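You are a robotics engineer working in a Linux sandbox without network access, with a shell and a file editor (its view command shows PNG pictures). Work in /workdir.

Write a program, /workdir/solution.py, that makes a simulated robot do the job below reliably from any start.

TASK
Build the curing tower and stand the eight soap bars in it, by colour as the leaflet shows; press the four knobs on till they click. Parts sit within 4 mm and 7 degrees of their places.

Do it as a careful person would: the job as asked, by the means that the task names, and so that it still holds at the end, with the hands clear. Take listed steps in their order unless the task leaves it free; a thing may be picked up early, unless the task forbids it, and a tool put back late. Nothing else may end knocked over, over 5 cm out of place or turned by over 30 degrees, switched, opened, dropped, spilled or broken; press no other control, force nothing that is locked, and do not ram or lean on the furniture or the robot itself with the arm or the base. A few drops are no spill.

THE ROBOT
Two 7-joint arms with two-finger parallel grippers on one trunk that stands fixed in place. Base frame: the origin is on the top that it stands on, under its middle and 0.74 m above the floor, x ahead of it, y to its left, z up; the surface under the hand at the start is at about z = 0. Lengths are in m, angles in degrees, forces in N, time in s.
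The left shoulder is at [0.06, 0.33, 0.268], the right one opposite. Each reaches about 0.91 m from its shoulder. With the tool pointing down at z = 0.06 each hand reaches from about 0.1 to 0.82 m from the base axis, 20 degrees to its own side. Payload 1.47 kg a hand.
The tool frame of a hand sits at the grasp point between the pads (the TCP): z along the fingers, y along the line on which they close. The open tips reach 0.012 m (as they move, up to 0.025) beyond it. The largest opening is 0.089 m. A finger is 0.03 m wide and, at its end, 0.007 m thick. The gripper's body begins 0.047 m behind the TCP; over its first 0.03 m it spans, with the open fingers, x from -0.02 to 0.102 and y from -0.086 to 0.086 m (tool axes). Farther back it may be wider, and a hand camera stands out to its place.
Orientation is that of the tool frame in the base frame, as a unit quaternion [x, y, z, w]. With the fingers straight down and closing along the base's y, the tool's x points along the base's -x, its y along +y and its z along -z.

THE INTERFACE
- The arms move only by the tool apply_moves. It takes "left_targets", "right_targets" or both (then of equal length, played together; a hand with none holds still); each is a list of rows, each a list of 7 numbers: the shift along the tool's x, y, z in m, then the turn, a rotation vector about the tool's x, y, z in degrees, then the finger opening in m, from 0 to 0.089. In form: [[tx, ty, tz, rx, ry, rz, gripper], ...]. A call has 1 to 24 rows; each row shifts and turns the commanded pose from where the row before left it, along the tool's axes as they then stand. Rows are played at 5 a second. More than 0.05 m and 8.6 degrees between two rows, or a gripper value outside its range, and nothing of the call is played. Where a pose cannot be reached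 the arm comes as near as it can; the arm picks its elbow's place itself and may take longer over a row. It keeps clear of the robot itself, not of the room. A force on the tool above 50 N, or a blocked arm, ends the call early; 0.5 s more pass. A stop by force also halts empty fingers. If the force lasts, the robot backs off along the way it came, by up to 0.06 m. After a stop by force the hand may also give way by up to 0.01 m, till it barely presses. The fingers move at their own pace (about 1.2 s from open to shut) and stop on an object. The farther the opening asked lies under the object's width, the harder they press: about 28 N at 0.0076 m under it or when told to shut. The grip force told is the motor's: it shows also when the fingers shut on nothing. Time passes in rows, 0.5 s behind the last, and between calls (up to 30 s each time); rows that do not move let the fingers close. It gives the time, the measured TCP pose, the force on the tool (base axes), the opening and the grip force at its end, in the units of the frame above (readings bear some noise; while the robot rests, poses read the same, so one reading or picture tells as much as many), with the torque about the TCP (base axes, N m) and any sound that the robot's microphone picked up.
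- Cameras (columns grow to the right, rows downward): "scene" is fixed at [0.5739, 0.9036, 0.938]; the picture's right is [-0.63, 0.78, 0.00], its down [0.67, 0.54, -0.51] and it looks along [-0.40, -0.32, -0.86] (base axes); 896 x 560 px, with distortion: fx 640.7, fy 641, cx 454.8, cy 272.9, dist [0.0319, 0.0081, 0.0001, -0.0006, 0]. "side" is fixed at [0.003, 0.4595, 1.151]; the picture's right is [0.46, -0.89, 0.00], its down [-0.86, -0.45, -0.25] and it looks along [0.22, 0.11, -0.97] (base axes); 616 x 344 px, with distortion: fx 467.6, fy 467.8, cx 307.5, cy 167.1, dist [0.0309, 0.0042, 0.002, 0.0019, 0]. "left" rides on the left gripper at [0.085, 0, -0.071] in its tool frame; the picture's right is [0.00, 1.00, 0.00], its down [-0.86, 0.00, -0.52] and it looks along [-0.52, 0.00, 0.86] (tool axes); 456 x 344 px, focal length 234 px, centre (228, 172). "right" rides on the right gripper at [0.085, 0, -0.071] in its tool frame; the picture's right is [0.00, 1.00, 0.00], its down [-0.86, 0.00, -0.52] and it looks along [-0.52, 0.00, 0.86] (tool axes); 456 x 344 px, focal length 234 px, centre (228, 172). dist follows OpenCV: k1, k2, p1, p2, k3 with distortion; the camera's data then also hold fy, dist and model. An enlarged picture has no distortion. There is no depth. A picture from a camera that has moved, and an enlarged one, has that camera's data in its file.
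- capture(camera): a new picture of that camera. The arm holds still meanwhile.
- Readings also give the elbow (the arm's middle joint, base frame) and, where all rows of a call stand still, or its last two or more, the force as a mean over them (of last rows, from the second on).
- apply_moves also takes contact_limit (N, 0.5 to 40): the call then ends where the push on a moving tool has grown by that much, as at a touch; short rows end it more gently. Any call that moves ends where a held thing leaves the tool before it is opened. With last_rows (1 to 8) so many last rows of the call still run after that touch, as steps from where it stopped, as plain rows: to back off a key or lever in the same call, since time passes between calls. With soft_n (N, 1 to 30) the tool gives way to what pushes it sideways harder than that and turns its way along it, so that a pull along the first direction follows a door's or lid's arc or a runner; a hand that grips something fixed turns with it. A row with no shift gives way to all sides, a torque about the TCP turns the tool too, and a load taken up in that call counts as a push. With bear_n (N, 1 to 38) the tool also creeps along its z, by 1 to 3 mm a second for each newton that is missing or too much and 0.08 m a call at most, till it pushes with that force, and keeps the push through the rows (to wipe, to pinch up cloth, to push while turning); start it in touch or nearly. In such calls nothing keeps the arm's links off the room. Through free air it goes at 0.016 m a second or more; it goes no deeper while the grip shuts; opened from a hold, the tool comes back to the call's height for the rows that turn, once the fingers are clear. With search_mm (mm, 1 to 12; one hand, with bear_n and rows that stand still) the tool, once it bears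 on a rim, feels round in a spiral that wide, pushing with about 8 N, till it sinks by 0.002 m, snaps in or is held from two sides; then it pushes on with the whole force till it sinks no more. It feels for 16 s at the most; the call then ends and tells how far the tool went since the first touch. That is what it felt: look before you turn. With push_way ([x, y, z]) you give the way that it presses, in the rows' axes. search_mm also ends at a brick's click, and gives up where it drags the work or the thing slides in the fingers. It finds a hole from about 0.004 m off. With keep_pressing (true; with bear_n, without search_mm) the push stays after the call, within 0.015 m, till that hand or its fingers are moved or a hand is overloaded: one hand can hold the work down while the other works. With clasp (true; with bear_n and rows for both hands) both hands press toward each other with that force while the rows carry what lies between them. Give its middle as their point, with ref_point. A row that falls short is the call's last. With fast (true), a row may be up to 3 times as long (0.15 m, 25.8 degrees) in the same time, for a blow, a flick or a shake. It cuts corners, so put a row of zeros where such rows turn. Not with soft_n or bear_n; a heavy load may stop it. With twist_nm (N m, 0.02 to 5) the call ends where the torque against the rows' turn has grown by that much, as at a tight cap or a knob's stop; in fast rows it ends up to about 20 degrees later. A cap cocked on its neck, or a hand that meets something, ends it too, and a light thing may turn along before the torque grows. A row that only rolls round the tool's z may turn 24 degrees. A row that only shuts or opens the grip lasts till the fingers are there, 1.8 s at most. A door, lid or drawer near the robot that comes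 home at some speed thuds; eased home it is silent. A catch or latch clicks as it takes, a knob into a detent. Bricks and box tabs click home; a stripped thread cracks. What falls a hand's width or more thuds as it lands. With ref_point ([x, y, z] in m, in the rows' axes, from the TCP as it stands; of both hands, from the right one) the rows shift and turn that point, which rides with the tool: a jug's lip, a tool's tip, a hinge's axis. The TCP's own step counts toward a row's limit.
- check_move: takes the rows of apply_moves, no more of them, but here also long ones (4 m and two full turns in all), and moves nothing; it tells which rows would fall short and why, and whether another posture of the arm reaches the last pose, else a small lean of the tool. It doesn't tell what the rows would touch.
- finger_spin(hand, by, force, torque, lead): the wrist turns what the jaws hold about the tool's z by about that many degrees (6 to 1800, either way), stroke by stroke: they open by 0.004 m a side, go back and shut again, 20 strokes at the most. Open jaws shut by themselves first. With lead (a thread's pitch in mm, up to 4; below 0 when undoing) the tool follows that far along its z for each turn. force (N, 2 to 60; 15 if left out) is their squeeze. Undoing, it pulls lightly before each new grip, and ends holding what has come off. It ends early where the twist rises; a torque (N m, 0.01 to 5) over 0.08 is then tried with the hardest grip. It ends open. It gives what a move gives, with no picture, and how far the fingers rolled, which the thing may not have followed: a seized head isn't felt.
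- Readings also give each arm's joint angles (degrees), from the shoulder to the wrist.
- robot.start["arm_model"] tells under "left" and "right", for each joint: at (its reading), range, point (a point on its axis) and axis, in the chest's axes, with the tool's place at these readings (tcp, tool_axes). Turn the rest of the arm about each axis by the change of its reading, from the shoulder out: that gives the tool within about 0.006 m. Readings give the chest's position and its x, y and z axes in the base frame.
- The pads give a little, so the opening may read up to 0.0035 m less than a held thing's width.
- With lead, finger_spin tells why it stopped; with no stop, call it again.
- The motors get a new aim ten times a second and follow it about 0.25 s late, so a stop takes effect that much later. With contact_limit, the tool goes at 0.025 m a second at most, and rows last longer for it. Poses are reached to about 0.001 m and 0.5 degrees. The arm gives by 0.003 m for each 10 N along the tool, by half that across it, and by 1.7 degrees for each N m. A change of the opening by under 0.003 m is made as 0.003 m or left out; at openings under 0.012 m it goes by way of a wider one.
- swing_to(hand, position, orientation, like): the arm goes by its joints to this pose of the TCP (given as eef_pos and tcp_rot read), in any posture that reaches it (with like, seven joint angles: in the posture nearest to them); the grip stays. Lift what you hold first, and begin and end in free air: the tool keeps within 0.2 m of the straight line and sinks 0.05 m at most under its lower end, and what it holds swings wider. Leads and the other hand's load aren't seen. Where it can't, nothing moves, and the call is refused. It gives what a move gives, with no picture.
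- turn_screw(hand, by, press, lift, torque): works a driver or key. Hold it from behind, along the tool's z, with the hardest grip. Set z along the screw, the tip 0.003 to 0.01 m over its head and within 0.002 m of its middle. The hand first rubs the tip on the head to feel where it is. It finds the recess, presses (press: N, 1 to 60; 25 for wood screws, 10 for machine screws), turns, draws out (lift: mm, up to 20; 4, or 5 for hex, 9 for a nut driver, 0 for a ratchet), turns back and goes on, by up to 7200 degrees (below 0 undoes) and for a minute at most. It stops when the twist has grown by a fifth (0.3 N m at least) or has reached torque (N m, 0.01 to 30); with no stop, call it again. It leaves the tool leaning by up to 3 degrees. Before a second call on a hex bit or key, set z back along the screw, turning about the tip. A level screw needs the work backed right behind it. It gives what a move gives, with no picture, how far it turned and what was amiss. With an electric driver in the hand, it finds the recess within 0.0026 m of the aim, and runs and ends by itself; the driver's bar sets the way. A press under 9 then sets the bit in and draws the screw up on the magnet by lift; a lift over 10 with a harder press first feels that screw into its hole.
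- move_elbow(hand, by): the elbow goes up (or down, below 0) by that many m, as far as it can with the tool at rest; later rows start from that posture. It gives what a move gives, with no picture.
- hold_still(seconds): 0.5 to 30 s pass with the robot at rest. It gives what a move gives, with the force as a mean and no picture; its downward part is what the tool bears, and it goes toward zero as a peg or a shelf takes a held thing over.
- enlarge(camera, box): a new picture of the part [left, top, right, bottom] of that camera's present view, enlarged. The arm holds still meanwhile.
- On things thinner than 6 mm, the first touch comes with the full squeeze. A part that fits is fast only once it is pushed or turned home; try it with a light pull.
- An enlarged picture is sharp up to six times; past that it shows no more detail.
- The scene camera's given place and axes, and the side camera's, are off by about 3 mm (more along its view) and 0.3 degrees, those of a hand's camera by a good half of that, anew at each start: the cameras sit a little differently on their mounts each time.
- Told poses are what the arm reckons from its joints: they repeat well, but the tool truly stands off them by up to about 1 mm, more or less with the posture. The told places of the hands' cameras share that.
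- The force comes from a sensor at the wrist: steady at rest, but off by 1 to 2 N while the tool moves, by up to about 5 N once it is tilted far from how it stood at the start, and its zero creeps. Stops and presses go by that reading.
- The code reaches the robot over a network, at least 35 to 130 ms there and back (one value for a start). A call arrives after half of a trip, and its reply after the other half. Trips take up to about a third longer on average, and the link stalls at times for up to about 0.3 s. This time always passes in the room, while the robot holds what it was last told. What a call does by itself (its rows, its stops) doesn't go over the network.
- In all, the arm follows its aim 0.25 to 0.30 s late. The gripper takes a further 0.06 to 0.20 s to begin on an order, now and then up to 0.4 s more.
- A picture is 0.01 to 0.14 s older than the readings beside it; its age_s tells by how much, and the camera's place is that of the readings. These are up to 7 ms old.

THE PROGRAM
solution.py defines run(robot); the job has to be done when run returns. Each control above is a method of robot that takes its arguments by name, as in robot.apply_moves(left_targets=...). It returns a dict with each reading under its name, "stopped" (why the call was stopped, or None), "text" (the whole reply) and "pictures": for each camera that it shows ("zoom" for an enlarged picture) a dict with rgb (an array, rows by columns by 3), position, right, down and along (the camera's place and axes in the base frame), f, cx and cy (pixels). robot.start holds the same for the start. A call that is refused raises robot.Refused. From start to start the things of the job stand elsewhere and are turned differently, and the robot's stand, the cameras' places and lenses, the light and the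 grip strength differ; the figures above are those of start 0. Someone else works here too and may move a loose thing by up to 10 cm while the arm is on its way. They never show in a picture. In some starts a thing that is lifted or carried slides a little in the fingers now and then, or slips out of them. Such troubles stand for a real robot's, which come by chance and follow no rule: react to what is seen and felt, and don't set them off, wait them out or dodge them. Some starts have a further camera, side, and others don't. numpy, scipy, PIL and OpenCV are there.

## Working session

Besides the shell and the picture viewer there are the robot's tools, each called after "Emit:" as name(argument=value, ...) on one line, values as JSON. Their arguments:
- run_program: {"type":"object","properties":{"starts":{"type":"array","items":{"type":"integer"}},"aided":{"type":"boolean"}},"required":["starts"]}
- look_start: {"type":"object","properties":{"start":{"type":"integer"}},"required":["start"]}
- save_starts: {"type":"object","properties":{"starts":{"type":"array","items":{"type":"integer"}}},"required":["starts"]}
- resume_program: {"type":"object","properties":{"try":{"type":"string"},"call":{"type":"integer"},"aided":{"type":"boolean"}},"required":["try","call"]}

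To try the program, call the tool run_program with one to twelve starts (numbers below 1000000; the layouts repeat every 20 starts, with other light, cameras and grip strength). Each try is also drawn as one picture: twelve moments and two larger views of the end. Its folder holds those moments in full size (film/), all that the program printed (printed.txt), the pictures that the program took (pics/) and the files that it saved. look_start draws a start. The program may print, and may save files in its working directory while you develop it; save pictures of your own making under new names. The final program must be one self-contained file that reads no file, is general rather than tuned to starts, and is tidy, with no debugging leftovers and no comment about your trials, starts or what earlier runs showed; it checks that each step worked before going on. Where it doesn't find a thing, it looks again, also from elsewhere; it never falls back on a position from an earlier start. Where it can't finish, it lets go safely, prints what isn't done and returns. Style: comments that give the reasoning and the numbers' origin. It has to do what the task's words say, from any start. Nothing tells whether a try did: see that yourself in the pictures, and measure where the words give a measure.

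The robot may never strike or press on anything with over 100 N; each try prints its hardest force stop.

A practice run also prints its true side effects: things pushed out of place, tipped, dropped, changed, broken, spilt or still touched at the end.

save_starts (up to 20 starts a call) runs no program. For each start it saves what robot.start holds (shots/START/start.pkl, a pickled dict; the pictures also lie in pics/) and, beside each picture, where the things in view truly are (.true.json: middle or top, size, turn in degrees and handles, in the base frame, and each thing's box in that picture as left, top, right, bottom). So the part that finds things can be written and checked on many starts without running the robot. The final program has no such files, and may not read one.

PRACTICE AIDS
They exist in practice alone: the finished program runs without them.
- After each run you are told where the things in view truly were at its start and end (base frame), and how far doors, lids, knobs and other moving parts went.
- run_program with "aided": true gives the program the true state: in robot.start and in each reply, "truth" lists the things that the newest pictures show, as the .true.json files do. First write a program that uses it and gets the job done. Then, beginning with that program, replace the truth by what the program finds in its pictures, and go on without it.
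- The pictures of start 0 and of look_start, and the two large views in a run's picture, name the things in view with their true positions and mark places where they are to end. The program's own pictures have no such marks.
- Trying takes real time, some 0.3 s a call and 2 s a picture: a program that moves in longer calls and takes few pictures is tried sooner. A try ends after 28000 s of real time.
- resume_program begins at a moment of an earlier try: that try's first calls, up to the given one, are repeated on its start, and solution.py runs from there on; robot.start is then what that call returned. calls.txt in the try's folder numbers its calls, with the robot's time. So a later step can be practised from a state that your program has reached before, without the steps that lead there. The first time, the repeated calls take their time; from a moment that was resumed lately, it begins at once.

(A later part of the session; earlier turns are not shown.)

```bash
cd /workdir; ls; cat build.sh; wc src/*.py dev/*.py
```

```text
build.sh
dev
pics
runs
shots
solution.py
src
start0
#!/bin/bash
cd /workdir; python3 - "$@" <<'P'
import glob,sys
txt='\n\n\n'.join(open(f).read().strip('\n') for f in sorted(glob.glob('src/*.py')))+'\n'
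open('dev/sol.py','w').write(txt)
if len(sys.argv)>1:
    open('solution.py','w').write(txt+''.join('\n\n'+open(f).read() for f in sys.argv[1:] if f!='final'))
P
   13    43   306 src/a_head.py
  124   618  5004 src/b_geom.py
  112   943  6334 src/c_shapes.py
  195  1282 10776 src/d_vision.py
   67   440  3494 src/e_table.py
   12    34   753 dev/body.py
   10    44   466 dev/data.py
   20    71  1392 dev/e1.py
   16    38   903 dev/geo.py
   46   108  2397 dev/kin.py
   28    98  1440 dev/lib0.py
   36   150  2340 dev/lib1.py
    9    29   378 dev/m1.py
   19    68   906 dev/mont.py
   18    49   803 dev/ov.py
  519  3326 25922 dev/sol.py
   12    34   706 dev/t1.py
   26    82  1525 dev/t2.py
   10    28   693 dev/t3.py
   20    68  1605 dev/t_cls.py
   23    87  1822 dev/t_col.py
   57   202  4081 dev/t_dims.py
   13    39   930 dev/t_m.py
   33   121  2308 dev/vz.py
 1438  8002 77284 total
```

```bash
cd /workdir; cat src/a_head.py src/b_geom.py src/c_shapes.py
```

```text
"""Builds the soap curing tower."""
import itertools
from dataclasses import dataclass, field
from functools import lru_cache

import cv2
import numpy as np
from numpy.linalg import inv, norm
from scipy.spatial import ConvexHull
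from scipy.spatial.transform import Rotation

MM = 0.001
X, Y, Z = np.eye(3)
# ---------------------------------------------------------------- poses and solids
# A pose is a 4 x 4 matrix. Lengths are in m and angles in degrees, unless mm are named.

def shift(x=0.0, y=0.0, z=0.0):
    pose = np.eye(4)
    pose[:3, 3] = x, y, z
    return pose


def turn(axis, degrees=1.0):
    pose = np.eye(4)
    pose[:3, :3] = Rotation.from_rotvec(np.asarray(axis) * degrees, degrees=True).as_matrix()
    return pose


def about(point, motion):
    """The motion, with the point as its pivot."""
    return shift(*point) @ motion @ shift(*-point)


def carry(pose, points):
    """Points given in the frame of the pose (or of a stack of poses), in its parent's."""
    points = np.asarray(points)
    if points.ndim == 1:
        return pose[..., :3, :3] @ points + pose[..., :3, 3]
    return points @ np.swapaxes(pose[..., :3, :3], -1, -2) + pose[..., None, :3, 3]


def turn_of(pose):
    """The rotation vector of a pose."""
    return Rotation.from_matrix(pose[:3, :3]).as_rotvec(degrees=True)


def angle(a, b):
    """The angle between unit vectors."""
    return np.degrees(np.arccos(np.clip(a @ b, -1, 1)))


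def unit(vectors):
    return vectors / (norm(vectors, axis=-1, keepdims=True) + 1e-12)


def ramp(value, zero, one):
    return np.clip((value - zero) / (one - zero), 0, 1)


def lattice(*axes):
    return np.stack(np.meshgrid(*axes, indexing="ij"), -1).reshape(-1, len(axes))


def span(reach, step):
    """Values from -reach to reach, with 0 among them."""
    return np.arange(-int(reach / step), int(reach / step) + 1) * step


class Solid:
    """The convex hull of points given in mm: its corners, bounding planes and edges."""

    def __init__(self, points):
        points = np.asarray(points, float) * MM
        hull = ConvexHull(points)
        normals = hull.equations[:, :3]
        self.corners = points[hull.vertices]
        self.planes = np.unique(hull.equations.round(6), axis=0)
        # For each edge: its two ends and the normals of its two faces.
        self.edges = np.array([
            (*points[np.delete(hull.simplices[i], k)], normals[i], normals[j])
            for i, neighbours in enumerate(hull.neighbors) for k, j in enumerate(neighbours)
            if i < j and normals[i] @ normals[j] < 0.99999])

    def skin(self, spacing):
        """Points spread over the surface."""
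        spread = [np.linspace(a, b, 2 + int(norm(b - a) / spacing))
                  for a, b in self.edges[:, :2]]
        grid = lattice(*[np.linspace(a, b, 2 + int((b - a) / spacing))
                         for a, b in zip(self.corners.min(0), self.corners.max(0))])
        height = (grid @ self.planes[:, :3].T + self.planes[:, 3]).max(1)
        points = np.vstack([self.corners, *spread, grid[(height < 1e-5) & (height > -spacing / 2)]])
        return points[np.unique((points / spacing * 1.5).round(), axis=0, return_index=True)[1]]


def box(xs, ys, zs):
    return Solid(lattice(xs, ys, zs))


def lathe(profile, centre=(0, 0), sides=20):
    """A solid of revolution about z, from pairs of radius and height."""
    turns = np.arange(sides) * 2 * np.pi / sides
    return Solid([(centre[0] + r * np.cos(a), centre[1] + r * np.sin(a), z)
                  for r, z in profile for a in turns])


class Crowd:
    """Solids, each with its pose, for tests of distance and of the line of sight."""

    def __init__(self, members):
        self.planes = [(solid.planes @ inv(pose)).astype(np.float32) for solid, pose in members]
        corners = [carry(pose, solid.corners) for solid, pose in members]
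        self.bounds = [(points.min(0), points.max(0)) for points in corners]

    def distance(self, points, far=0.1):
        """From each point to the nearest solid; near corners it errs on the small side."""
        flat = points.reshape(-1, 3).T.astype(np.float32, order="C")
        nearest = np.full(flat.shape[1], far, np.float32)
        least, most = flat.min(1), flat.max(1)
        for planes, (low, high) in zip(self.planes, self.bounds):
            if (most > low - far).all() and (least < high + far).all():
                heights = planes[:, :3] @ flat + planes[:, 3:]
                nearest = np.minimum(nearest, heights.max(0))
        return nearest.reshape(points.shape[:-1])

    def hides(self, eye, points, margin=0.0):
        """Whether a solid, grown by the margin, is in the way from the eye to each point."""
        hidden = np.zeros(len(points), bool)
        for planes in self.planes:
            start = planes[:, :3] @ eye[:, None] + planes[:, 3:] - margin
            end = planes[:, :3] @ points.T + planes[:, 3:] - margin
            outside = start[:, 0] > 0
            if outside.any():
                crossing = start / np.where(start == end, 1e-9, start - end)
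                enters = np.where(end[outside] < 0, crossing[outside], 2).max(0)
                leaves = np.where(end[~outside] > 0, crossing[~outside], 1).min(0, initial=1)
                hidden |= enters < leaves
        return hidden
# ---------------------------------------------------------------- the kit
# Sizes are in mm, measured in close pictures. A part's origin is the middle of its foot.

class Shape:
    """What one kind of thing looks like, how it can lie, and where fingers can hold it.

    solids: its body. marks: dark patches on it. spins: how many turns about its z leave it
    the same. falls: turns that lay it down in other ways. holds: for each way to hold it,
    the turn about z that brings y onto the closing line, the width along that line, and
    the x and z extents of the face that the pads touch.
    """

    def __init__(self, solids, marks=(), spins=2, falls=(), holds=()):
        self.solids, self.marks, self.holds = list(solids), list(marks), holds
        self.round = spins > 2
        self.spins = np.array([turn(Z, 360 * k / spins) for k in range(spins)])
        self.corners = np.vstack([solid.corners for solid in self.solids])
        self.centre = (self.corners.min(0) + self.corners.max(0)) / 2
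        self.radius = norm(self.corners - self.centre, axis=1).max()
        self.body = Crowd([(solid, np.eye(4)) for solid in self.solids])
        self.edges = np.vstack([solid.edges for solid in self.solids + self.marks])
        self.is_mark = np.arange(len(self.edges)) >= sum(len(s.edges) for s in self.solids)
        self.skin = np.vstack([solid.skin(self.radius / 6) for solid in self.solids])
        # How it rests on a level top, upright first, with its centre over the origin.
        self.rests = [np.eye(4)] + [
            shift(*-carry(fall, self.centre)[:2], -carry(fall, self.corners)[:, 2].min()) @ fall
            for fall in falls]

    def outline(self, eye, count):
        """Points along the outline as seen from the eye, and the outward direction at each."""
        a, b, face, other_face = self.edges.transpose(1, 0, 2)
        sight = unit(a + b - 2 * eye)
        across = np.cross(b - a, sight)
        on_outline = (face * sight).sum(1) * (other_face * sight).sum(1) < 0
        length = norm(across, axis=1) * on_outline
        ends = np.cumsum(length)
        places = (np.arange(count) + 0.5) / count * ends[-1]
        edge = np.searchsorted(ends, places)
        points = b[edge] + (a - b)[edge] * ((ends[edge] - places) / length[edge])[:, None]
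        outward = unit(across * (across * (face + other_face)).sum(1, keepdims=True) * 1e9)[edge]
        # Where one solid stands against another there is no outline; a mark's faces inward.
        mark = self.is_mark[edge]
        keep = mark | ~self.body.hides(eye, eye + 2 * (points + 0.4 * MM * outward - eye))
        return points[keep], np.where(mark[:, None], -outward, outward)[keep]


def wave_of_soap(middle):
    """One of the three waves of a bar's top, with the bar under it."""
    along = np.linspace(-0.5, 0.5, 9)
    side = [(middle + 56 / 3 * t, z) for t in along for z in (0, 46 + 2 * np.cos(2 * np.pi * t))]
    return Solid([(x, y, z) for x in (-11, 11) for y, z in side])


POST_PLACES = [(u, v) for u in (-108, 108) for v in (-31, 31)]
BASE = Shape([box((-126, 126), (-48, 48), (4, 24)),
              box((-126, -90), (-48, 48), (4, 34)), box((90, 126), (-48, 48), (4, 34))],
             marks=[lathe([(10.5, 33.2), (10.5, 33.3)], place) for place in POST_PLACES])
HANDLE = box((-5, 5), (-24, 24), (16, 38))
SHELF = Shape([box((-126, 126), (-48, 48), (0, 16))],
              marks=[HANDLE] + [lathe([(5.5, 15.4), (5.5, 15.5)], place) for place in POST_PLACES],
              holds=[(90, 10, (-24, 24), (16, 38))])
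SOAP = Shape([wave_of_soap(middle) for middle in (-56 / 3, 0, 56 / 3)],
             falls=[turn(Y, 90), turn(X, 90), turn(X, 180)],
             holds=[(90, 22, (-28, 28), (0, 46)), (0, 56, (-11, 11), (0, 44))])
POST = Shape([lathe([(10, 0), (10, 92)]), lathe([(5, 92), (5, 118.5), (3.8, 120)])],
             spins=24, falls=[turn(Y, 90)], holds=[(0, 20, (-3, 3), (0, 92))])
KNOB = Shape([lathe([(11.3, 0), (11.3, 15), (9.6, 19.8), (6, 23)])],
             spins=24, falls=[turn(Y, 90), turn(X, 180)], holds=[(0, 22.3, (-3, 3), (0, 16))])

# Two tall things stand by the work: the leaflet, leaning back by 30 degrees, and a tub.
LEAFLET = Shape([Solid([(x + thick, y, z) for x, z in ((0, 0), (150, 262))
                        for y in (-210, 210) for thick in (0, 3)])], spins=1)
TUB_LID = Shape([lathe([(100, 170), (100, 190)])], spins=24)


# ---------------------------------------------------------------- the hand
OPEN = 0.089
# The camera in the tool frame, as the interface gives it: right, down, along, position.
CAMERA_MOUNT = np.array([[0, -0.8557, -0.5175, 0.085], [1, 0, 0, 0],
                         [0, -0.5175, 0.8557, -0.071], [0, 0, 0, 1]])
PALM = [Solid([(x * side, y, z) for x, z in ((21, -47), (36, -75), (36, -150))
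               for side in (-1, 1) for y in (-50, 50)]),
        box((-56, -32), (-18, 18), (-123, -86)),
        Solid(np.vstack([lattice((75, 108), (-16, 16), (-104, -66)),
                         lattice((35,), (-10, 10), (-135, -119))]))]


def fingertip(opening):
    """How far the tips lie beyond the TCP: the fingers swing on links of 55 mm."""
    return np.sqrt(0.055 ** 2 - (opening / 2 - 0.0082) ** 2) - 0.030


@lru_cache(None)
def fingers(opening_mm):
    """For each finger: its plate, the rib on its back, and its links."""
    half, tip = opening_mm / 2, fingertip(opening_mm * MM) / MM
    links = [(15, half + 2, tip - 40), (15, half + 18, tip - 44), (15, 15, -47), (15, 32, -47),
             (7, 57 + 0.68 * half, tip - 66), (7, 57 + 0.68 * half, -75)]
    return [solid for side in (-1, 1) for solid in (
        box((-15, 15), side * np.array([half, half + 7.5]), (tip - 40, tip)),
        box((-9, 9), side * np.array([half, half + 14]), (tip - 45, tip - 8)),
        Solid([(x * face, y * side, z) for face in (-1, 1) for x, y, z in links]))]


def finger_end(side, inner, outer, half_width, tip):
    return Solid([(x * face, y * side, z) for face in (-1, 1) for y in (inner, outer) for x, z in (
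        (half_width, -25), (half_width, tip - 1.2), (half_width - 1.2, tip))])


# The ends of the open fingers, plate and pad, more exactly: the camera is gauged by them.
OPEN_FINGERS = Shape([finger_end(side, *sizes) for side in (-1, 1)
                      for sizes in ((46.9, 51.9, 15, 11.5), (44.4, 46.9, 14, 10.5))])
```

```bash
cd /workdir; cat src/d_vision.py src/e_table.py
```

```text
# ---------------------------------------------------------------- seeing
# A thing is found by laying its shape's outline over the pictures: first a coarse search on
# maps of its colour, then a least-squares fit to the edges.

# Colours are logs of ratios to the grey table, so that shade and colour cast drop out.
# For each: hue, tolerance of hue, and the saturations where it begins and is complete.
COLOURS = {"wood": (5, 12, 0.15, 0.28), "brown": (-14, 20, 0.08, 0.2),
           "yellow": (27, 10, 0.4, 0.8), "green": (103, 25, 0.15, 0.4),
           "purple": (-122, 25, 0.15, 0.4), "pink": (-55, 26, 0.15, 0.35),
           "blue": (-165, 25, 0.3, 0.6)}


def sample(image, pixels):
    rows = pixels.reshape(-1, pixels.shape[-2], 2).astype(np.float32)
    values = cv2.remap(image, rows, None, cv2.INTER_LINEAR, borderMode=cv2.BORDER_CONSTANT)
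    return values.reshape(pixels.shape[:-1] + image.shape[2:])


class View:
    """A hand camera's picture, with the camera's pose and the pixels that count."""

    def __init__(self, picture, pose, grey):
        self.pose, self.eye, self.focal = pose, pose[:3, 3], picture["f"]
        self.middle = np.array([picture["cx"], picture["cy"]]) - 0.5
        self.rgb = cv2.GaussianBlur(picture["rgb"].astype(np.float32), (0, 0), 0.7)
        red, green, blue = np.log(self.rgb / np.float32(grey) + 0.04).transpose(2, 0, 1)
        warm, cool = red - blue, (2 * green - red - blue) / np.float32(np.sqrt(3))
        self.light = (red + green + blue) / 3
        self.hue, self.saturation = np.degrees(np.arctan2(cool, warm)), np.hypot(warm, cool)
        self.valid = np.pad(np.ones(np.subtract(self.light.shape, 4), np.float32), 2)
        self.half, self.maps = np.array(self.light.shape[::-1]) / 2, {}

    def project(self, points):
        local = (points - self.eye) @ self.pose[:3, :3]
        return local[..., :2] / np.maximum(local[..., 2:], 1e-3) * self.focal + self.middle

    def pixel_size(self, point):
        return max((point - self.eye) @ self.pose[:3, 2], 0.02) / self.focal

    def blank(self, solids, pose):
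        """Leaves out the pixels that these solids cover."""
        for solid in solids:
            hull = cv2.convexHull(self.project(carry(pose, solid.corners)).round().astype(np.int32))
            cv2.fillConvexPoly(self.valid, hull, 0)
            cv2.polylines(self.valid, [hull], True, 0, 5)

    def likeness(self, colour):
        """For each pixel, how well it agrees with the colour."""
        if colour not in self.maps:
            if colour == "black":
                like = ramp(self.light, -0.5, -1.2)
            elif colour == "grey":
                like = ramp(self.saturation, 0.3, 0.18) * ramp(self.light, -1.3, -1.0)
            elif colour == "white":
                # White has the table's hue; it is only lighter than the table beside it.
                like = (self.light - 3 * np.maximum(self.saturation - 0.2, 0)) / 0.2
            else:
                hue, tolerance, begins, complete = COLOURS[colour]
                off = abs((self.hue - hue + 180) % 360 - 180) / tolerance
                like = ramp(off, 1.4, 0.8) * ramp(self.saturation, begins, complete)
                if colour == "wood":
                    like *= ramp(self.light, -0.9, -0.4)
                if colour == "brown":
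                    like *= ramp(self.light, -0.2, -0.6)
            self.maps[colour] = like.astype(np.float32)
        return self.maps[colour]

    def contrast(self, colour, inner, outer):
        """How well pairs of pixels show the colour's border, and whether each pair counts."""
        like = self.likeness(colour)
        step = np.clip(sample(like, inner) - sample(like, outer), -1, 1)
        if colour == "white":
            # Its shaded side is darker than the table.
            step = np.maximum(step, -0.6 * step) * sample(self.likeness("grey"), inner)
        return step, sample(self.valid, inner) * sample(self.valid, outer)


@dataclass(eq=False)
class Thing:
    shape: Shape
    colour: str
    pose: np.ndarray = None

    @property
    def centre(self):
        return carry(self.pose, self.shape.centre)

    @property
    def members(self):
        return [(solid, self.pose) for solid in self.shape.solids + self.shape.marks[:1]]


class Matcher:
    """Fits one thing to some views, heeding the other things that are in the way."""

    def __init__(self, thing, views, others=()):
        self.shape, self.colour, self.views = thing.shape, thing.colour, views
        self.others = Crowd([member for other in others for member in other.members])
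        self.alike = Crowd([member for other in others if other.colour == thing.colour
                            for member in other.members])

    def outlines(self, pose, count, occlusion=True):
        """For each view that can show the thing: the visible outline, and a pixel's size."""
        centre = carry(pose, self.shape.centre)
        for view in self.views:
            pixel = view.pixel_size(centre)
            if norm(view.project(centre) - view.half) > 300 + self.shape.radius / pixel:
                continue
            points, outward = self.shape.outline(carry(inv(pose), view.eye), count)
            points, outward = carry(pose, points), outward @ pose[:3, :3].T
            if occlusion:
                # A border is lost behind another thing, and before one of the same colour.
                sight = unit(points - view.eye)
                seen = ~(self.others.hides(view.eye, points - 4 * MM * sight, MM)
                         | self.alike.hides(view.eye, points + 2 * pixel * outward + 0.2 * sight))
                points, outward = points[seen], outward[seen]
            if len(points):
                yield view, points, outward, pixel

    def scores(self, pose, shifts=np.zeros((1, 3)), slack=0.0, count=150):
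        """For each shift of the pose, the share of the outline that the pictures show."""
        shown, tested = np.zeros(len(shifts)), np.zeros(len(shifts))
        for view, points, outward, pixel in self.outlines(pose, count, occlusion=not slack):
            moved, side = points + shifts[:, None], outward * max(slack, 1.6 * pixel)
            step, counts = view.contrast(self.colour, view.project(moved - side),
                                         view.project(moved + side))
            shown += (step * counts).sum(1)
            tested += counts.sum(1)
        # A pose that shows only a scrap of the outline proves little.
        return shown / np.maximum(tested, 0.3 * count)

    def fit(self, pose, axes, spread, reach):
        """Gauss-Newton on the edges. spread: how far the pose may be off, along the axes
        (mm) and about them (degrees). reach: how far off an edge is looked for at first."""
        guess, motion = pose, np.zeros(6)
        pivot = carry(pose, self.shape.centre)
        for reach in reach * np.array([1, 0.7, 0.4, 0.2, 0.1, 0.0]):
            rows, gaps, weights = [np.zeros((0, 6))], [[]], [[]]
            for view, points, outward, pixel in self.outlines(pose, 200):
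                pixels = view.project(points)
                along = view.project(points + 1e-4 * np.cross(outward, unit(points - view.eye)))
                normal = unit((along - pixels)[:, ::-1] * (1, -1))
                normal *= np.sign((normal * (view.project(points + 1e-4 * outward) - pixels))
                                  .sum(1, keepdims=True))
                gap, weight = self.edge_near(view, pixels, normal, max(2.0, reach / pixel))
                flows = [np.broadcast_to(axis * MM, points.shape) for axis in axes] + [
                    np.cross(axis, points - pivot) * np.radians(1) for axis in axes]
                rows.append(np.stack([((view.project(points + 0.01 * flow) - pixels) * normal)
                                      .sum(1) * 100 for flow in flows], 1))
                gaps.append(gap)
                weights.append(weight)
            rows, gaps, weights = np.vstack(rows), np.hstack(gaps), np.hstack(weights)
            step, prior = np.zeros(6), np.diag(1 / np.square(spread))
            for scale in (4, 2, 1, 0.7):
                # Edges count less the farther they lie from the fit. Neighbours share their
                # errors, so each is taken to be good to only 2 pixels.
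                share = weights / (1 + ((gaps - rows @ step) / scale) ** 2) / 2 ** 2
                step = np.linalg.solve(rows.T * share @ rows + prior,
                                       rows.T * share @ gaps - prior @ motion)
            motion += step
            pose = shift(*motion[:3] @ axes * MM) @ about(pivot, turn(motion[3:] @ axes)) @ guess
        return pose

    def edge_near(self, view, pixels, normal, reach):
        """Along each normal, the offset of the likeliest border and how sure it is."""
        offsets = span(reach + 0.5, 0.5)
        line, across = pixels[:, None] + offsets[:, None] * normal[:, None], normal[:, None]
        slope = norm(sample(view.rgb, line + across / 2) - sample(view.rgb, line - across / 2),
                     axis=2)
        step, counts = view.contrast(self.colour, line - 1.6 * across, line + 1.6 * across)
        before, here, after = slope[:, :-2], slope[:, 1:-1], slope[:, 2:]
        sure = (np.maximum(step, 0) * counts)[:, 1:-1] * here / (here + 4)
        sure *= (here > before) & (here >= after)
        best = np.arange(len(pixels)), (sure / (1 + (offsets[1:-1] / reach) ** 2)).argmax(1)
        # The top of a parabola through the peak.
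        fine = (before - after)[best] / np.minimum((before - 2 * here + after)[best], -1e-6) / 4
        return offsets[1:-1][best[1]] + np.clip(fine, -0.25, 0.25), sure[best]

    def locate(self, guesses, axes, spread, reach, swing):
        """Searches within reach along the first two axes and within swing about the third.
        Gives the best pose and its score."""
        step = max(reach / 7, 1.5 * MM)
        shifts = lattice(span(reach, step), span(reach, step)) @ axes[:2]
        found = []
        for guess in guesses:
            spins_freely = self.shape.round and abs(guess[:3, 2] @ axes[2]) > 0.99
            turns = [0] if spins_freely else span(swing, np.degrees(1.5 * step / self.shape.radius))
            for degrees in turns:
                pose = about(carry(guess, self.shape.centre), turn(axes[2], degrees)) @ guess
                scores = self.scores(pose, shifts, step, 60)
                found.append((scores.max(), shift(*shifts[scores.argmax()]) @ pose))
        found.sort(key=lambda entry: -entry[0])
        poses = [self.fit(pose, axes, spread, 2 * step) for score, pose in found[:2 * len(guesses)]]
        scores = [self.scores(pose)[0] for pose in poses]
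        return poses[np.argmax(scores)], max(scores)
# ---------------------------------------------------------------- the work place
SHOULDERS = {"left": np.array([0.06, 0.33, 0.268]), "right": np.array([0.06, -0.33, 0.268])}
# Fixed to the robot: each arm's column with its flange and plugs, and the camera mast.
COLUMN = Shape([lathe([(47, 0), (47, 200)]), lathe([(64, 0), (64, 12)]),
                box((-85, -40), (-35, 35), (10, 70))])
MAST = Shape([lathe([(56, 0), (56, 100)]), box((-125, 88), (-45, 45), (85, 115)),
              Solid(np.vstack([lattice((-30, 30), (-28, 28), (100,)),
                               lattice((-230, -170), (-28, 28), (900,))]))])

CELL = 0.003
PLAN_X, PLAN_Y = np.arange(-0.12, 0.62, CELL), np.arange(-0.36, 0.99, CELL)
PLAN = lattice(PLAN_X, PLAN_Y, [0.0]).reshape(len(PLAN_X), len(PLAN_Y), 3)
# Things that are no part of the job (cake slices, racks) are at most this high.
CLUTTER_HEIGHT = 0.06
# How far a thing that rests on a level top may be off: along, then about x, y and z.
RESTING = (10, 10, 0.5, 0.2, 0.2, 10)
UPRIGHT = np.eye(3)


def cell_of(points):
    """Column and row in the plan."""
    return (points[..., 1::-1] - (PLAN_Y[0], PLAN_X[0])) / CELL


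def footprint(shape, pose, size):
    """A picture of the shape from above, in cells, with its centre in the middle."""
    picture = np.zeros((2 * size + 1, 2 * size + 1), np.uint8)
    corners = (carry(pose, shape.corners) - carry(pose, shape.centre))[:, 1::-1] / CELL + size
    cv2.fillConvexPoly(picture, cv2.convexHull((corners * 16).astype(np.int32)), 1, shift=4)
    return picture


def top_view(views, colour, height, fixtures):
    """The views' mean likeness to the colour on a level plane, and where there is any."""
    total, count = np.zeros((2,) + PLAN.shape[:2], np.float32)
    for view in views:
        pixels = view.project(PLAN + height * Z)
        coarse = PLAN[1::3, 1::3] + height * Z
        hidden = fixtures.hides(view.eye, coarse.reshape(-1, 3), 4 * MM).reshape(coarse.shape[:2])
        seen = cv2.resize(1 - hidden.astype(np.float32), PLAN.shape[1::-1])
        seen = (sample(view.valid, pixels) * seen > 0.99).astype(np.float32)
        total += seen * sample(view.likeness(colour), pixels)
        count += seen
    return total / np.maximum(count, 1), count > 0


def likely_places(thing, rest, views, fixtures):
    """Poses at which a patch of the thing's colour has about its footprint, best first."""
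    shape = thing.shape
    like, seen = top_view(views, thing.colour, carry(rest, shape.centre)[2], fixtures)
    size = int(shape.radius / CELL) + 5
    if shape.round and abs(rest[2, 2]) > 0.99:
        yaws = [0]
    else:
        yaws = np.arange(0, 180 if abs(rest[2, 2]) > 0.99 else 360, np.degrees(0.012 / shape.radius))
    fits = []
    for yaw in yaws:
        inside = footprint(shape, turn(Z, yaw) @ rest, size)
        around = cv2.dilate(inside, cv2.getStructuringElement(cv2.MORPH_ELLIPSE, (9, 9))) - inside
        means = [cv2.filter2D(like * seen, -1, np.float32(part / part.sum()))
                 / np.maximum(cv2.filter2D(np.float32(seen), -1, np.float32(part / part.sum())), 0.7)
                 for part in (inside, around)]
        fits.append(means[0] - means[1])
    best, yaw_index = np.max(fits, 0), np.argmax(fits, 0)
    peaks = np.argwhere((best > 0.2) & (best == cv2.dilate(best, np.ones((7, 7)))))
    return [(best[i,j],shift(*PLAN[i, j]) @ turn(Z, yaws[yaw_index[i, j]]) @ rest)
            for i, j in sorted(peaks, key=lambda peak: -best[tuple(peak)])]
```

```bash
cd /workdir; cat dev/vz.py dev/data.py dev/kin.py dev/body.py dev/lib1.py
```

```text
import sys; sys.path.insert(0,'dev')
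from data import *; from sol import *; from mont import mont
np.set_printoptions(precision=2,suppress=True,linewidth=200)
def campose(p):
    T=np.eye(4); T[:3,:3]=Rotation.from_matrix(np.c_[p['right'],p['down'],p['along']]).as_matrix(); T[:3,3]=p['position']; return T
def grey_of(p):
    v=View(p,campose(p),[1,1,1]); G=lattice(np.arange(0,.45,.01),np.arange(-.1,.85,.01),[0]); u=v.project(G).astype(int); ok=(u>=0).all(1)&(u<[456,210]).all(1)
    return np.median(v.rgb[u[ok,1],u[ok,0]],0)
def mkview(p,grey,w=88.7,off=np.zeros(3),blank=True):
    C=campose(p); tool=C@inv(CAMERA_MOUNT); v=View(p,tool@shift(*off)@CAMERA_MOUNT,grey); v.tool=tool; v.raw=p['rgb']
    if blank: v.blank(fingers(round(w)),tool)
    return v
def draw(v,things,S=2,others=(),crop=None,gam=0.8):
    im=cv2.resize((255*(v.raw[:,:,::-1]/255.)**gam).astype(np.uint8),None,fx=S,fy=S,interpolation=cv2.INTER_CUBIC)
    cs,_=cv2.findContours(cv2.resize((v.valid==0).astype(np.uint8),None,fx=S,fy=S),cv2.RETR_LIST,cv2.CHAIN_APPROX_SIMPLE); cv2.drawContours(im,cs,-1,(255,128,0),1)
    for t in things:
        for vv,P,o,px in Matcher(t,[v],[x for x in others if x is not t]).outlines(t.pose,200):
            for q in (v.project(P)+.5)*S-.5:
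                if 0<=q[0]<im.shape[1]-1 and 0<=q[1]<im.shape[0]-1: im[int(round(q[1])),int(round(q[0]))]=(255,255,0); 
                if S<=2 and 0<=q[0]<im.shape[1]-2 and 0<=q[1]<im.shape[0]-2: im[int(round(q[1]))+1,int(round(q[0]))]=(255,255,0)
    if crop: im=im[crop[1]*S:crop[3]*S,crop[0]*S:crop[2]*S]
    return im
def truth_things(T):
    out=[]
    for o in T:
        w=o['name'].split(); c=o['centre']; P=shift(c[0],c[1],o['foot_top_z'][0])@turn(Z,o['yaw'])
        out.append({'base':lambda:Thing(BASE,'wood',P),'shelf':lambda:Thing(SHELF,'wood',P),'post':lambda:Thing(POST,'brown',P),'knob':lambda:Thing(KNOB,'white',P),'bar':lambda:Thing(SOAP,w[0],P)}[w[-1]]())
    return out
OFFS=np.load('dev/offs.npy')
def survey(n,names=NAMES):
    g={s:grey_of(load(f'{rd(n)}/{s}1.pkl')) for s in 'LR'}
    return [mkview(load(f'{rd(n)}/{k}.pkl'),g[k[0]],88.7,CAMERA_MOUNT[:3,:3]@OFFS[(n-20)*2+'LR'.index(k[0])]*MM) for k in names]
def fixed(): return [Thing(COLUMN,'robot',shift(*s[:2])) for s in SHOULDERS.values()]+[Thing(MAST,'robot',np.eye(4))]
import glob, pickle, numpy as np
def load(f): return pickle.load(open(f,'rb'))
def rd(n): return glob.glob(f'runs/00[78]_start{n}')[0]
NAMES=['L0','L1','L2','L3','R0','R1']
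def truth(n):
    out=[]
    for t in [load(f'{rd(n)}/{v}.pkl')['truth'] or [] for v in NAMES]+[load(f'{rd(n)}/start.pkl')['truth']]:
        for o in t:
            if not any(o['name']==p['name'] and np.allclose(o['centre'],p['centre'],atol=.003) for p in out): out.append(o)
    return out
import numpy as np
from scipy.spatial.transform import Rotation as Rot
SH={'left':np.array([0.06,0.33,0.268]),'right':np.array([0.06,-0.33,0.268])}
SG={'left':np.array([-1,1,-1,1,-1,1,-1.]),'right':np.ones(7)}
UP=np.array([0.0525,0,0.293]); FO=np.array([-0.0775,0,0.3425]); HA=np.array([-0.076,0,0.247])
LO=np.radians([-175,-116,-175,-3,-175,-95,-175]); HI=np.radians([175,118,175,181,175,178,175])
FLIP=np.diag([-1.,-1,1])
def rz(a):
    a=np.asarray(a,float);c,s,o=np.cos(a),np.sin(a),np.zeros_like(a)
    return np.stack([c,-s,o,s,c,o,o,o,o+1],-1).reshape(a.shape+(3,3))
def ry(a):
    a=np.asarray(a,float);c,s,o=np.cos(a),np.sin(a),np.zeros_like(a)
    return np.stack([c,o,s,o,o+1,o,-s,o,c],-1).reshape(a.shape+(3,3))
def fk(side,q):
    q=np.asarray(q)*SG[side]; R=[rz(q[...,0])]
    for j in range(1,7): R.append(R[-1]@(ry if j%2 else rz)(q[...,j]))
    S=np.broadcast_to(SH[side],q.shape[:-1]+(3,)); E=S+R[2]@UP; W=E+R[3]@FO; T=W+R[5]@HA
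    R[6]=R[6]@FLIP
    return R,[S,S,E,E,W,W,T]
def ik(side,p,R,q7):
    """p (...,3), R (...,3,3), q7 (...) -> q (2,...,7), NaN where none"""
    R6=R@FLIP@rz(-q7*SG[side][6]); d=p-R6@HA-SH[side]
    L=np.linalg.norm(d,axis=-1); a,b=np.linalg.norm(UP),np.linalg.norm(FO)
    with np.errstate(invalid='ignore'):
        q4=np.arccos((L*L-a*a-b*b)/(2*a*b))+np.arctan2(UP[0],UP[2])-np.arctan2(FO[0],FO[2])
        d4=np.einsum('...ji,j->...i',ry(q4),UP)+FO
        d6=np.einsum('...ji,...j->...i',R6,d)
        ph=np.arctan2(-d6[...,0],d6[...,2]); dq=np.arccos(d4[...,2]/np.hypot(d6[...,0],d6[...,2]))
    out=[]
    for s in (1,-1):
        q6=ph+s*dq; d5=np.einsum('...ij,...j->...i',ry(q6),d6)
        q5=np.arctan2(d4[...,1],d4[...,0])-np.arctan2(d5[...,1],d5[...,0])
        R3=R6@ry(-q6)@rz(-q5)@ry(-q4)
        for t in (1,-1):
            q2=t*np.arccos(np.clip(R3[...,2,2],-1,1))
            q1=np.arctan2(t*R3[...,1,2],t*R3[...,0,2]); q3=np.arctan2(t*R3[...,2,1],-t*R3[...,2,0])
            q=np.stack([q1,q2,q3,q4,q5,q6,q7*SG[side][6]+0*q1],-1)*SG[side]
            w=(q+np.pi)%(2*np.pi)-np.pi; w[...,3]=q4
            w[~((w>=LO)&(w<=HI)).all(-1)]=np.nan
            out.append(w)
    return np.array(out)
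def natural(side,p,R):
    q=ik(side,np.array(p),R,np.radians(np.arange(-170,171,2.))).reshape(-1,7); q=q[np.isfinite(q[:,0])]
    if not len(q): return None
    c=q[:,2]**2+0.3*q[:,4]**2+0.02*(q**2).sum(1)
    return q[np.argmin(c)]
from kin import *
# link index, x,y,z, r   (frames: R[j], origin P[j])
LINKS=np.array([
 [0,0,0,-0.075,0.048],[0,0,0,0,0.052],
 [1,0,-0.07,0,0.052],[1,0,-0.075,0.06,0.048],[1,0,-0.06,0.12,0.05],[1,0,0,0.125,0.05],[1,0,0,0.175,0.048],
 [2,-0.04,0,-0.07,0.048],[2,0,0,0,0.052],
 [3,0,0.07,0,0.052],[3,-0.035,0.065,0.05,0.048],[3,-0.07,0.04,0.085,0.046],[3,-0.0775,0,0.1,0.046],[3,-0.0775,0,0.16,0.044],
 [4,0,0.01,-0.14,0.04],[4,0,0.05,-0.095,0.036],[4,0,0.065,-0.045,0.036],[4,0,0.06,0,0.04],
 [5,0,0,0,0.046],[5,-0.04,0,0.0,0.042],[5,-0.076,0,0.0,0.042],[5,-0.076,0,0.05,0.04]])
def spheres(side,q,L=LINKS):
    R,P=fk(side,q); m=np.array([1,1 if side=='left' else -1,1])
    return np.stack([P[int(l[0])]+R[int(l[0])]@(l[1:4]*m) for l in L],-2),L[:,4]
import numpy as np, cv2, json, pickle
from scipy.spatial.transform import Rotation as Rot
np.set_printoptions(precision=2,suppress=True,linewidth=200)
def down(yaw=0.,tilt=0.):
    R0=np.diag([-1.,1.,-1.])
    return Rot.from_euler('z',yaw,degrees=True).as_matrix()@R0@Rot.from_euler('y',tilt,degrees=True).as_matrix()
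class Arm:
    def __init__(s,robot,side):
        s.r=robot; s.side=side; s.take(robot.start); s.g=0.089; s.cp=s.p.copy(); s.cR=s.R.copy()
    def take(s,d):
        s.last=d
        s.p=np.array(d[s.side+'_eef_pos']); s.R=Rot.from_quat(d[s.side+'_tcp_rot']).as_matrix()
        s.F=np.array(d[s.side+'_wrist_force']); s.Tq=np.array(d[s.side+'_wrist_torque']); s.w=d[s.side+'_grip_width']
    def show(s,tag):
        d=s.last
        print(tag,'t',d['time_s'],'p',s.p*1000,'err',(s.p-s.cp)*1000,'F',s.F,'T',s.Tq*100,'w',s.w,d[s.side+'_grip_force'],d['stopped'],[ (k,d[k]) for k in d if 'sound' in k or 'heard' in k])
    def swing(s,p,R):
        q=natural(s.side,p,R)
        d=s.r.swing_to(hand=s.side,position=list(map(float,p)),orientation=[float(v) for v in Rot.from_matrix(R).as_quat()],like=[float(v) for v in np.degrees(q)])
        s.take(d); s.cp=np.array(p,float); s.cR=R
        if d['stopped']: print(d['stopped'])
    def go(s,p=None,R=None,g=None,step=0.03,still=0,**kw):
        p=s.cp if p is None else np.array(p,float); R=s.cR if R is None else R; s.g=s.g if g is None else g
        rv=Rot.from_matrix(s.cR.T@R).as_rotvec()
        n=int(max(1,np.ceil(np.linalg.norm(p-s.cp)/step),np.ceil(np.degrees(np.linalg.norm(rv))/8)))
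        out=[];Rc=s.cR.copy()
        for i in range(n):
            out.append([float(v) for v in [*(Rc.T@(p-s.cp)/n),*np.degrees(rv/n),s.g]]); Rc=Rc@Rot.from_rotvec(rv/n).as_matrix()
        out+=[[0,0,0,0,0,0,s.g]]*still
        d=s.r.apply_moves(**{s.side+'_targets':out},**kw); s.take(d); s.cp=p.copy(); s.cR=R
        if d['stopped'] or 'bear_n' in kw: s.cp=s.p.copy()
        return d
    def shot(s,name,box=None):
        d=s.r.capture(camera=s.side) if box is None else s.r.enlarge(camera=s.side,box=box)
        p=d['pictures'][s.side if box is None else 'zoom']; p['truth']=d.get('truth'); p['read']={k:v for k,v in s.last.items() if k not in('pictures','truth','text')}
        cv2.imwrite(name+'.png',p['rgb'][:,:,::-1]); pickle.dump(p,open(name+'.pkl','wb'))
```

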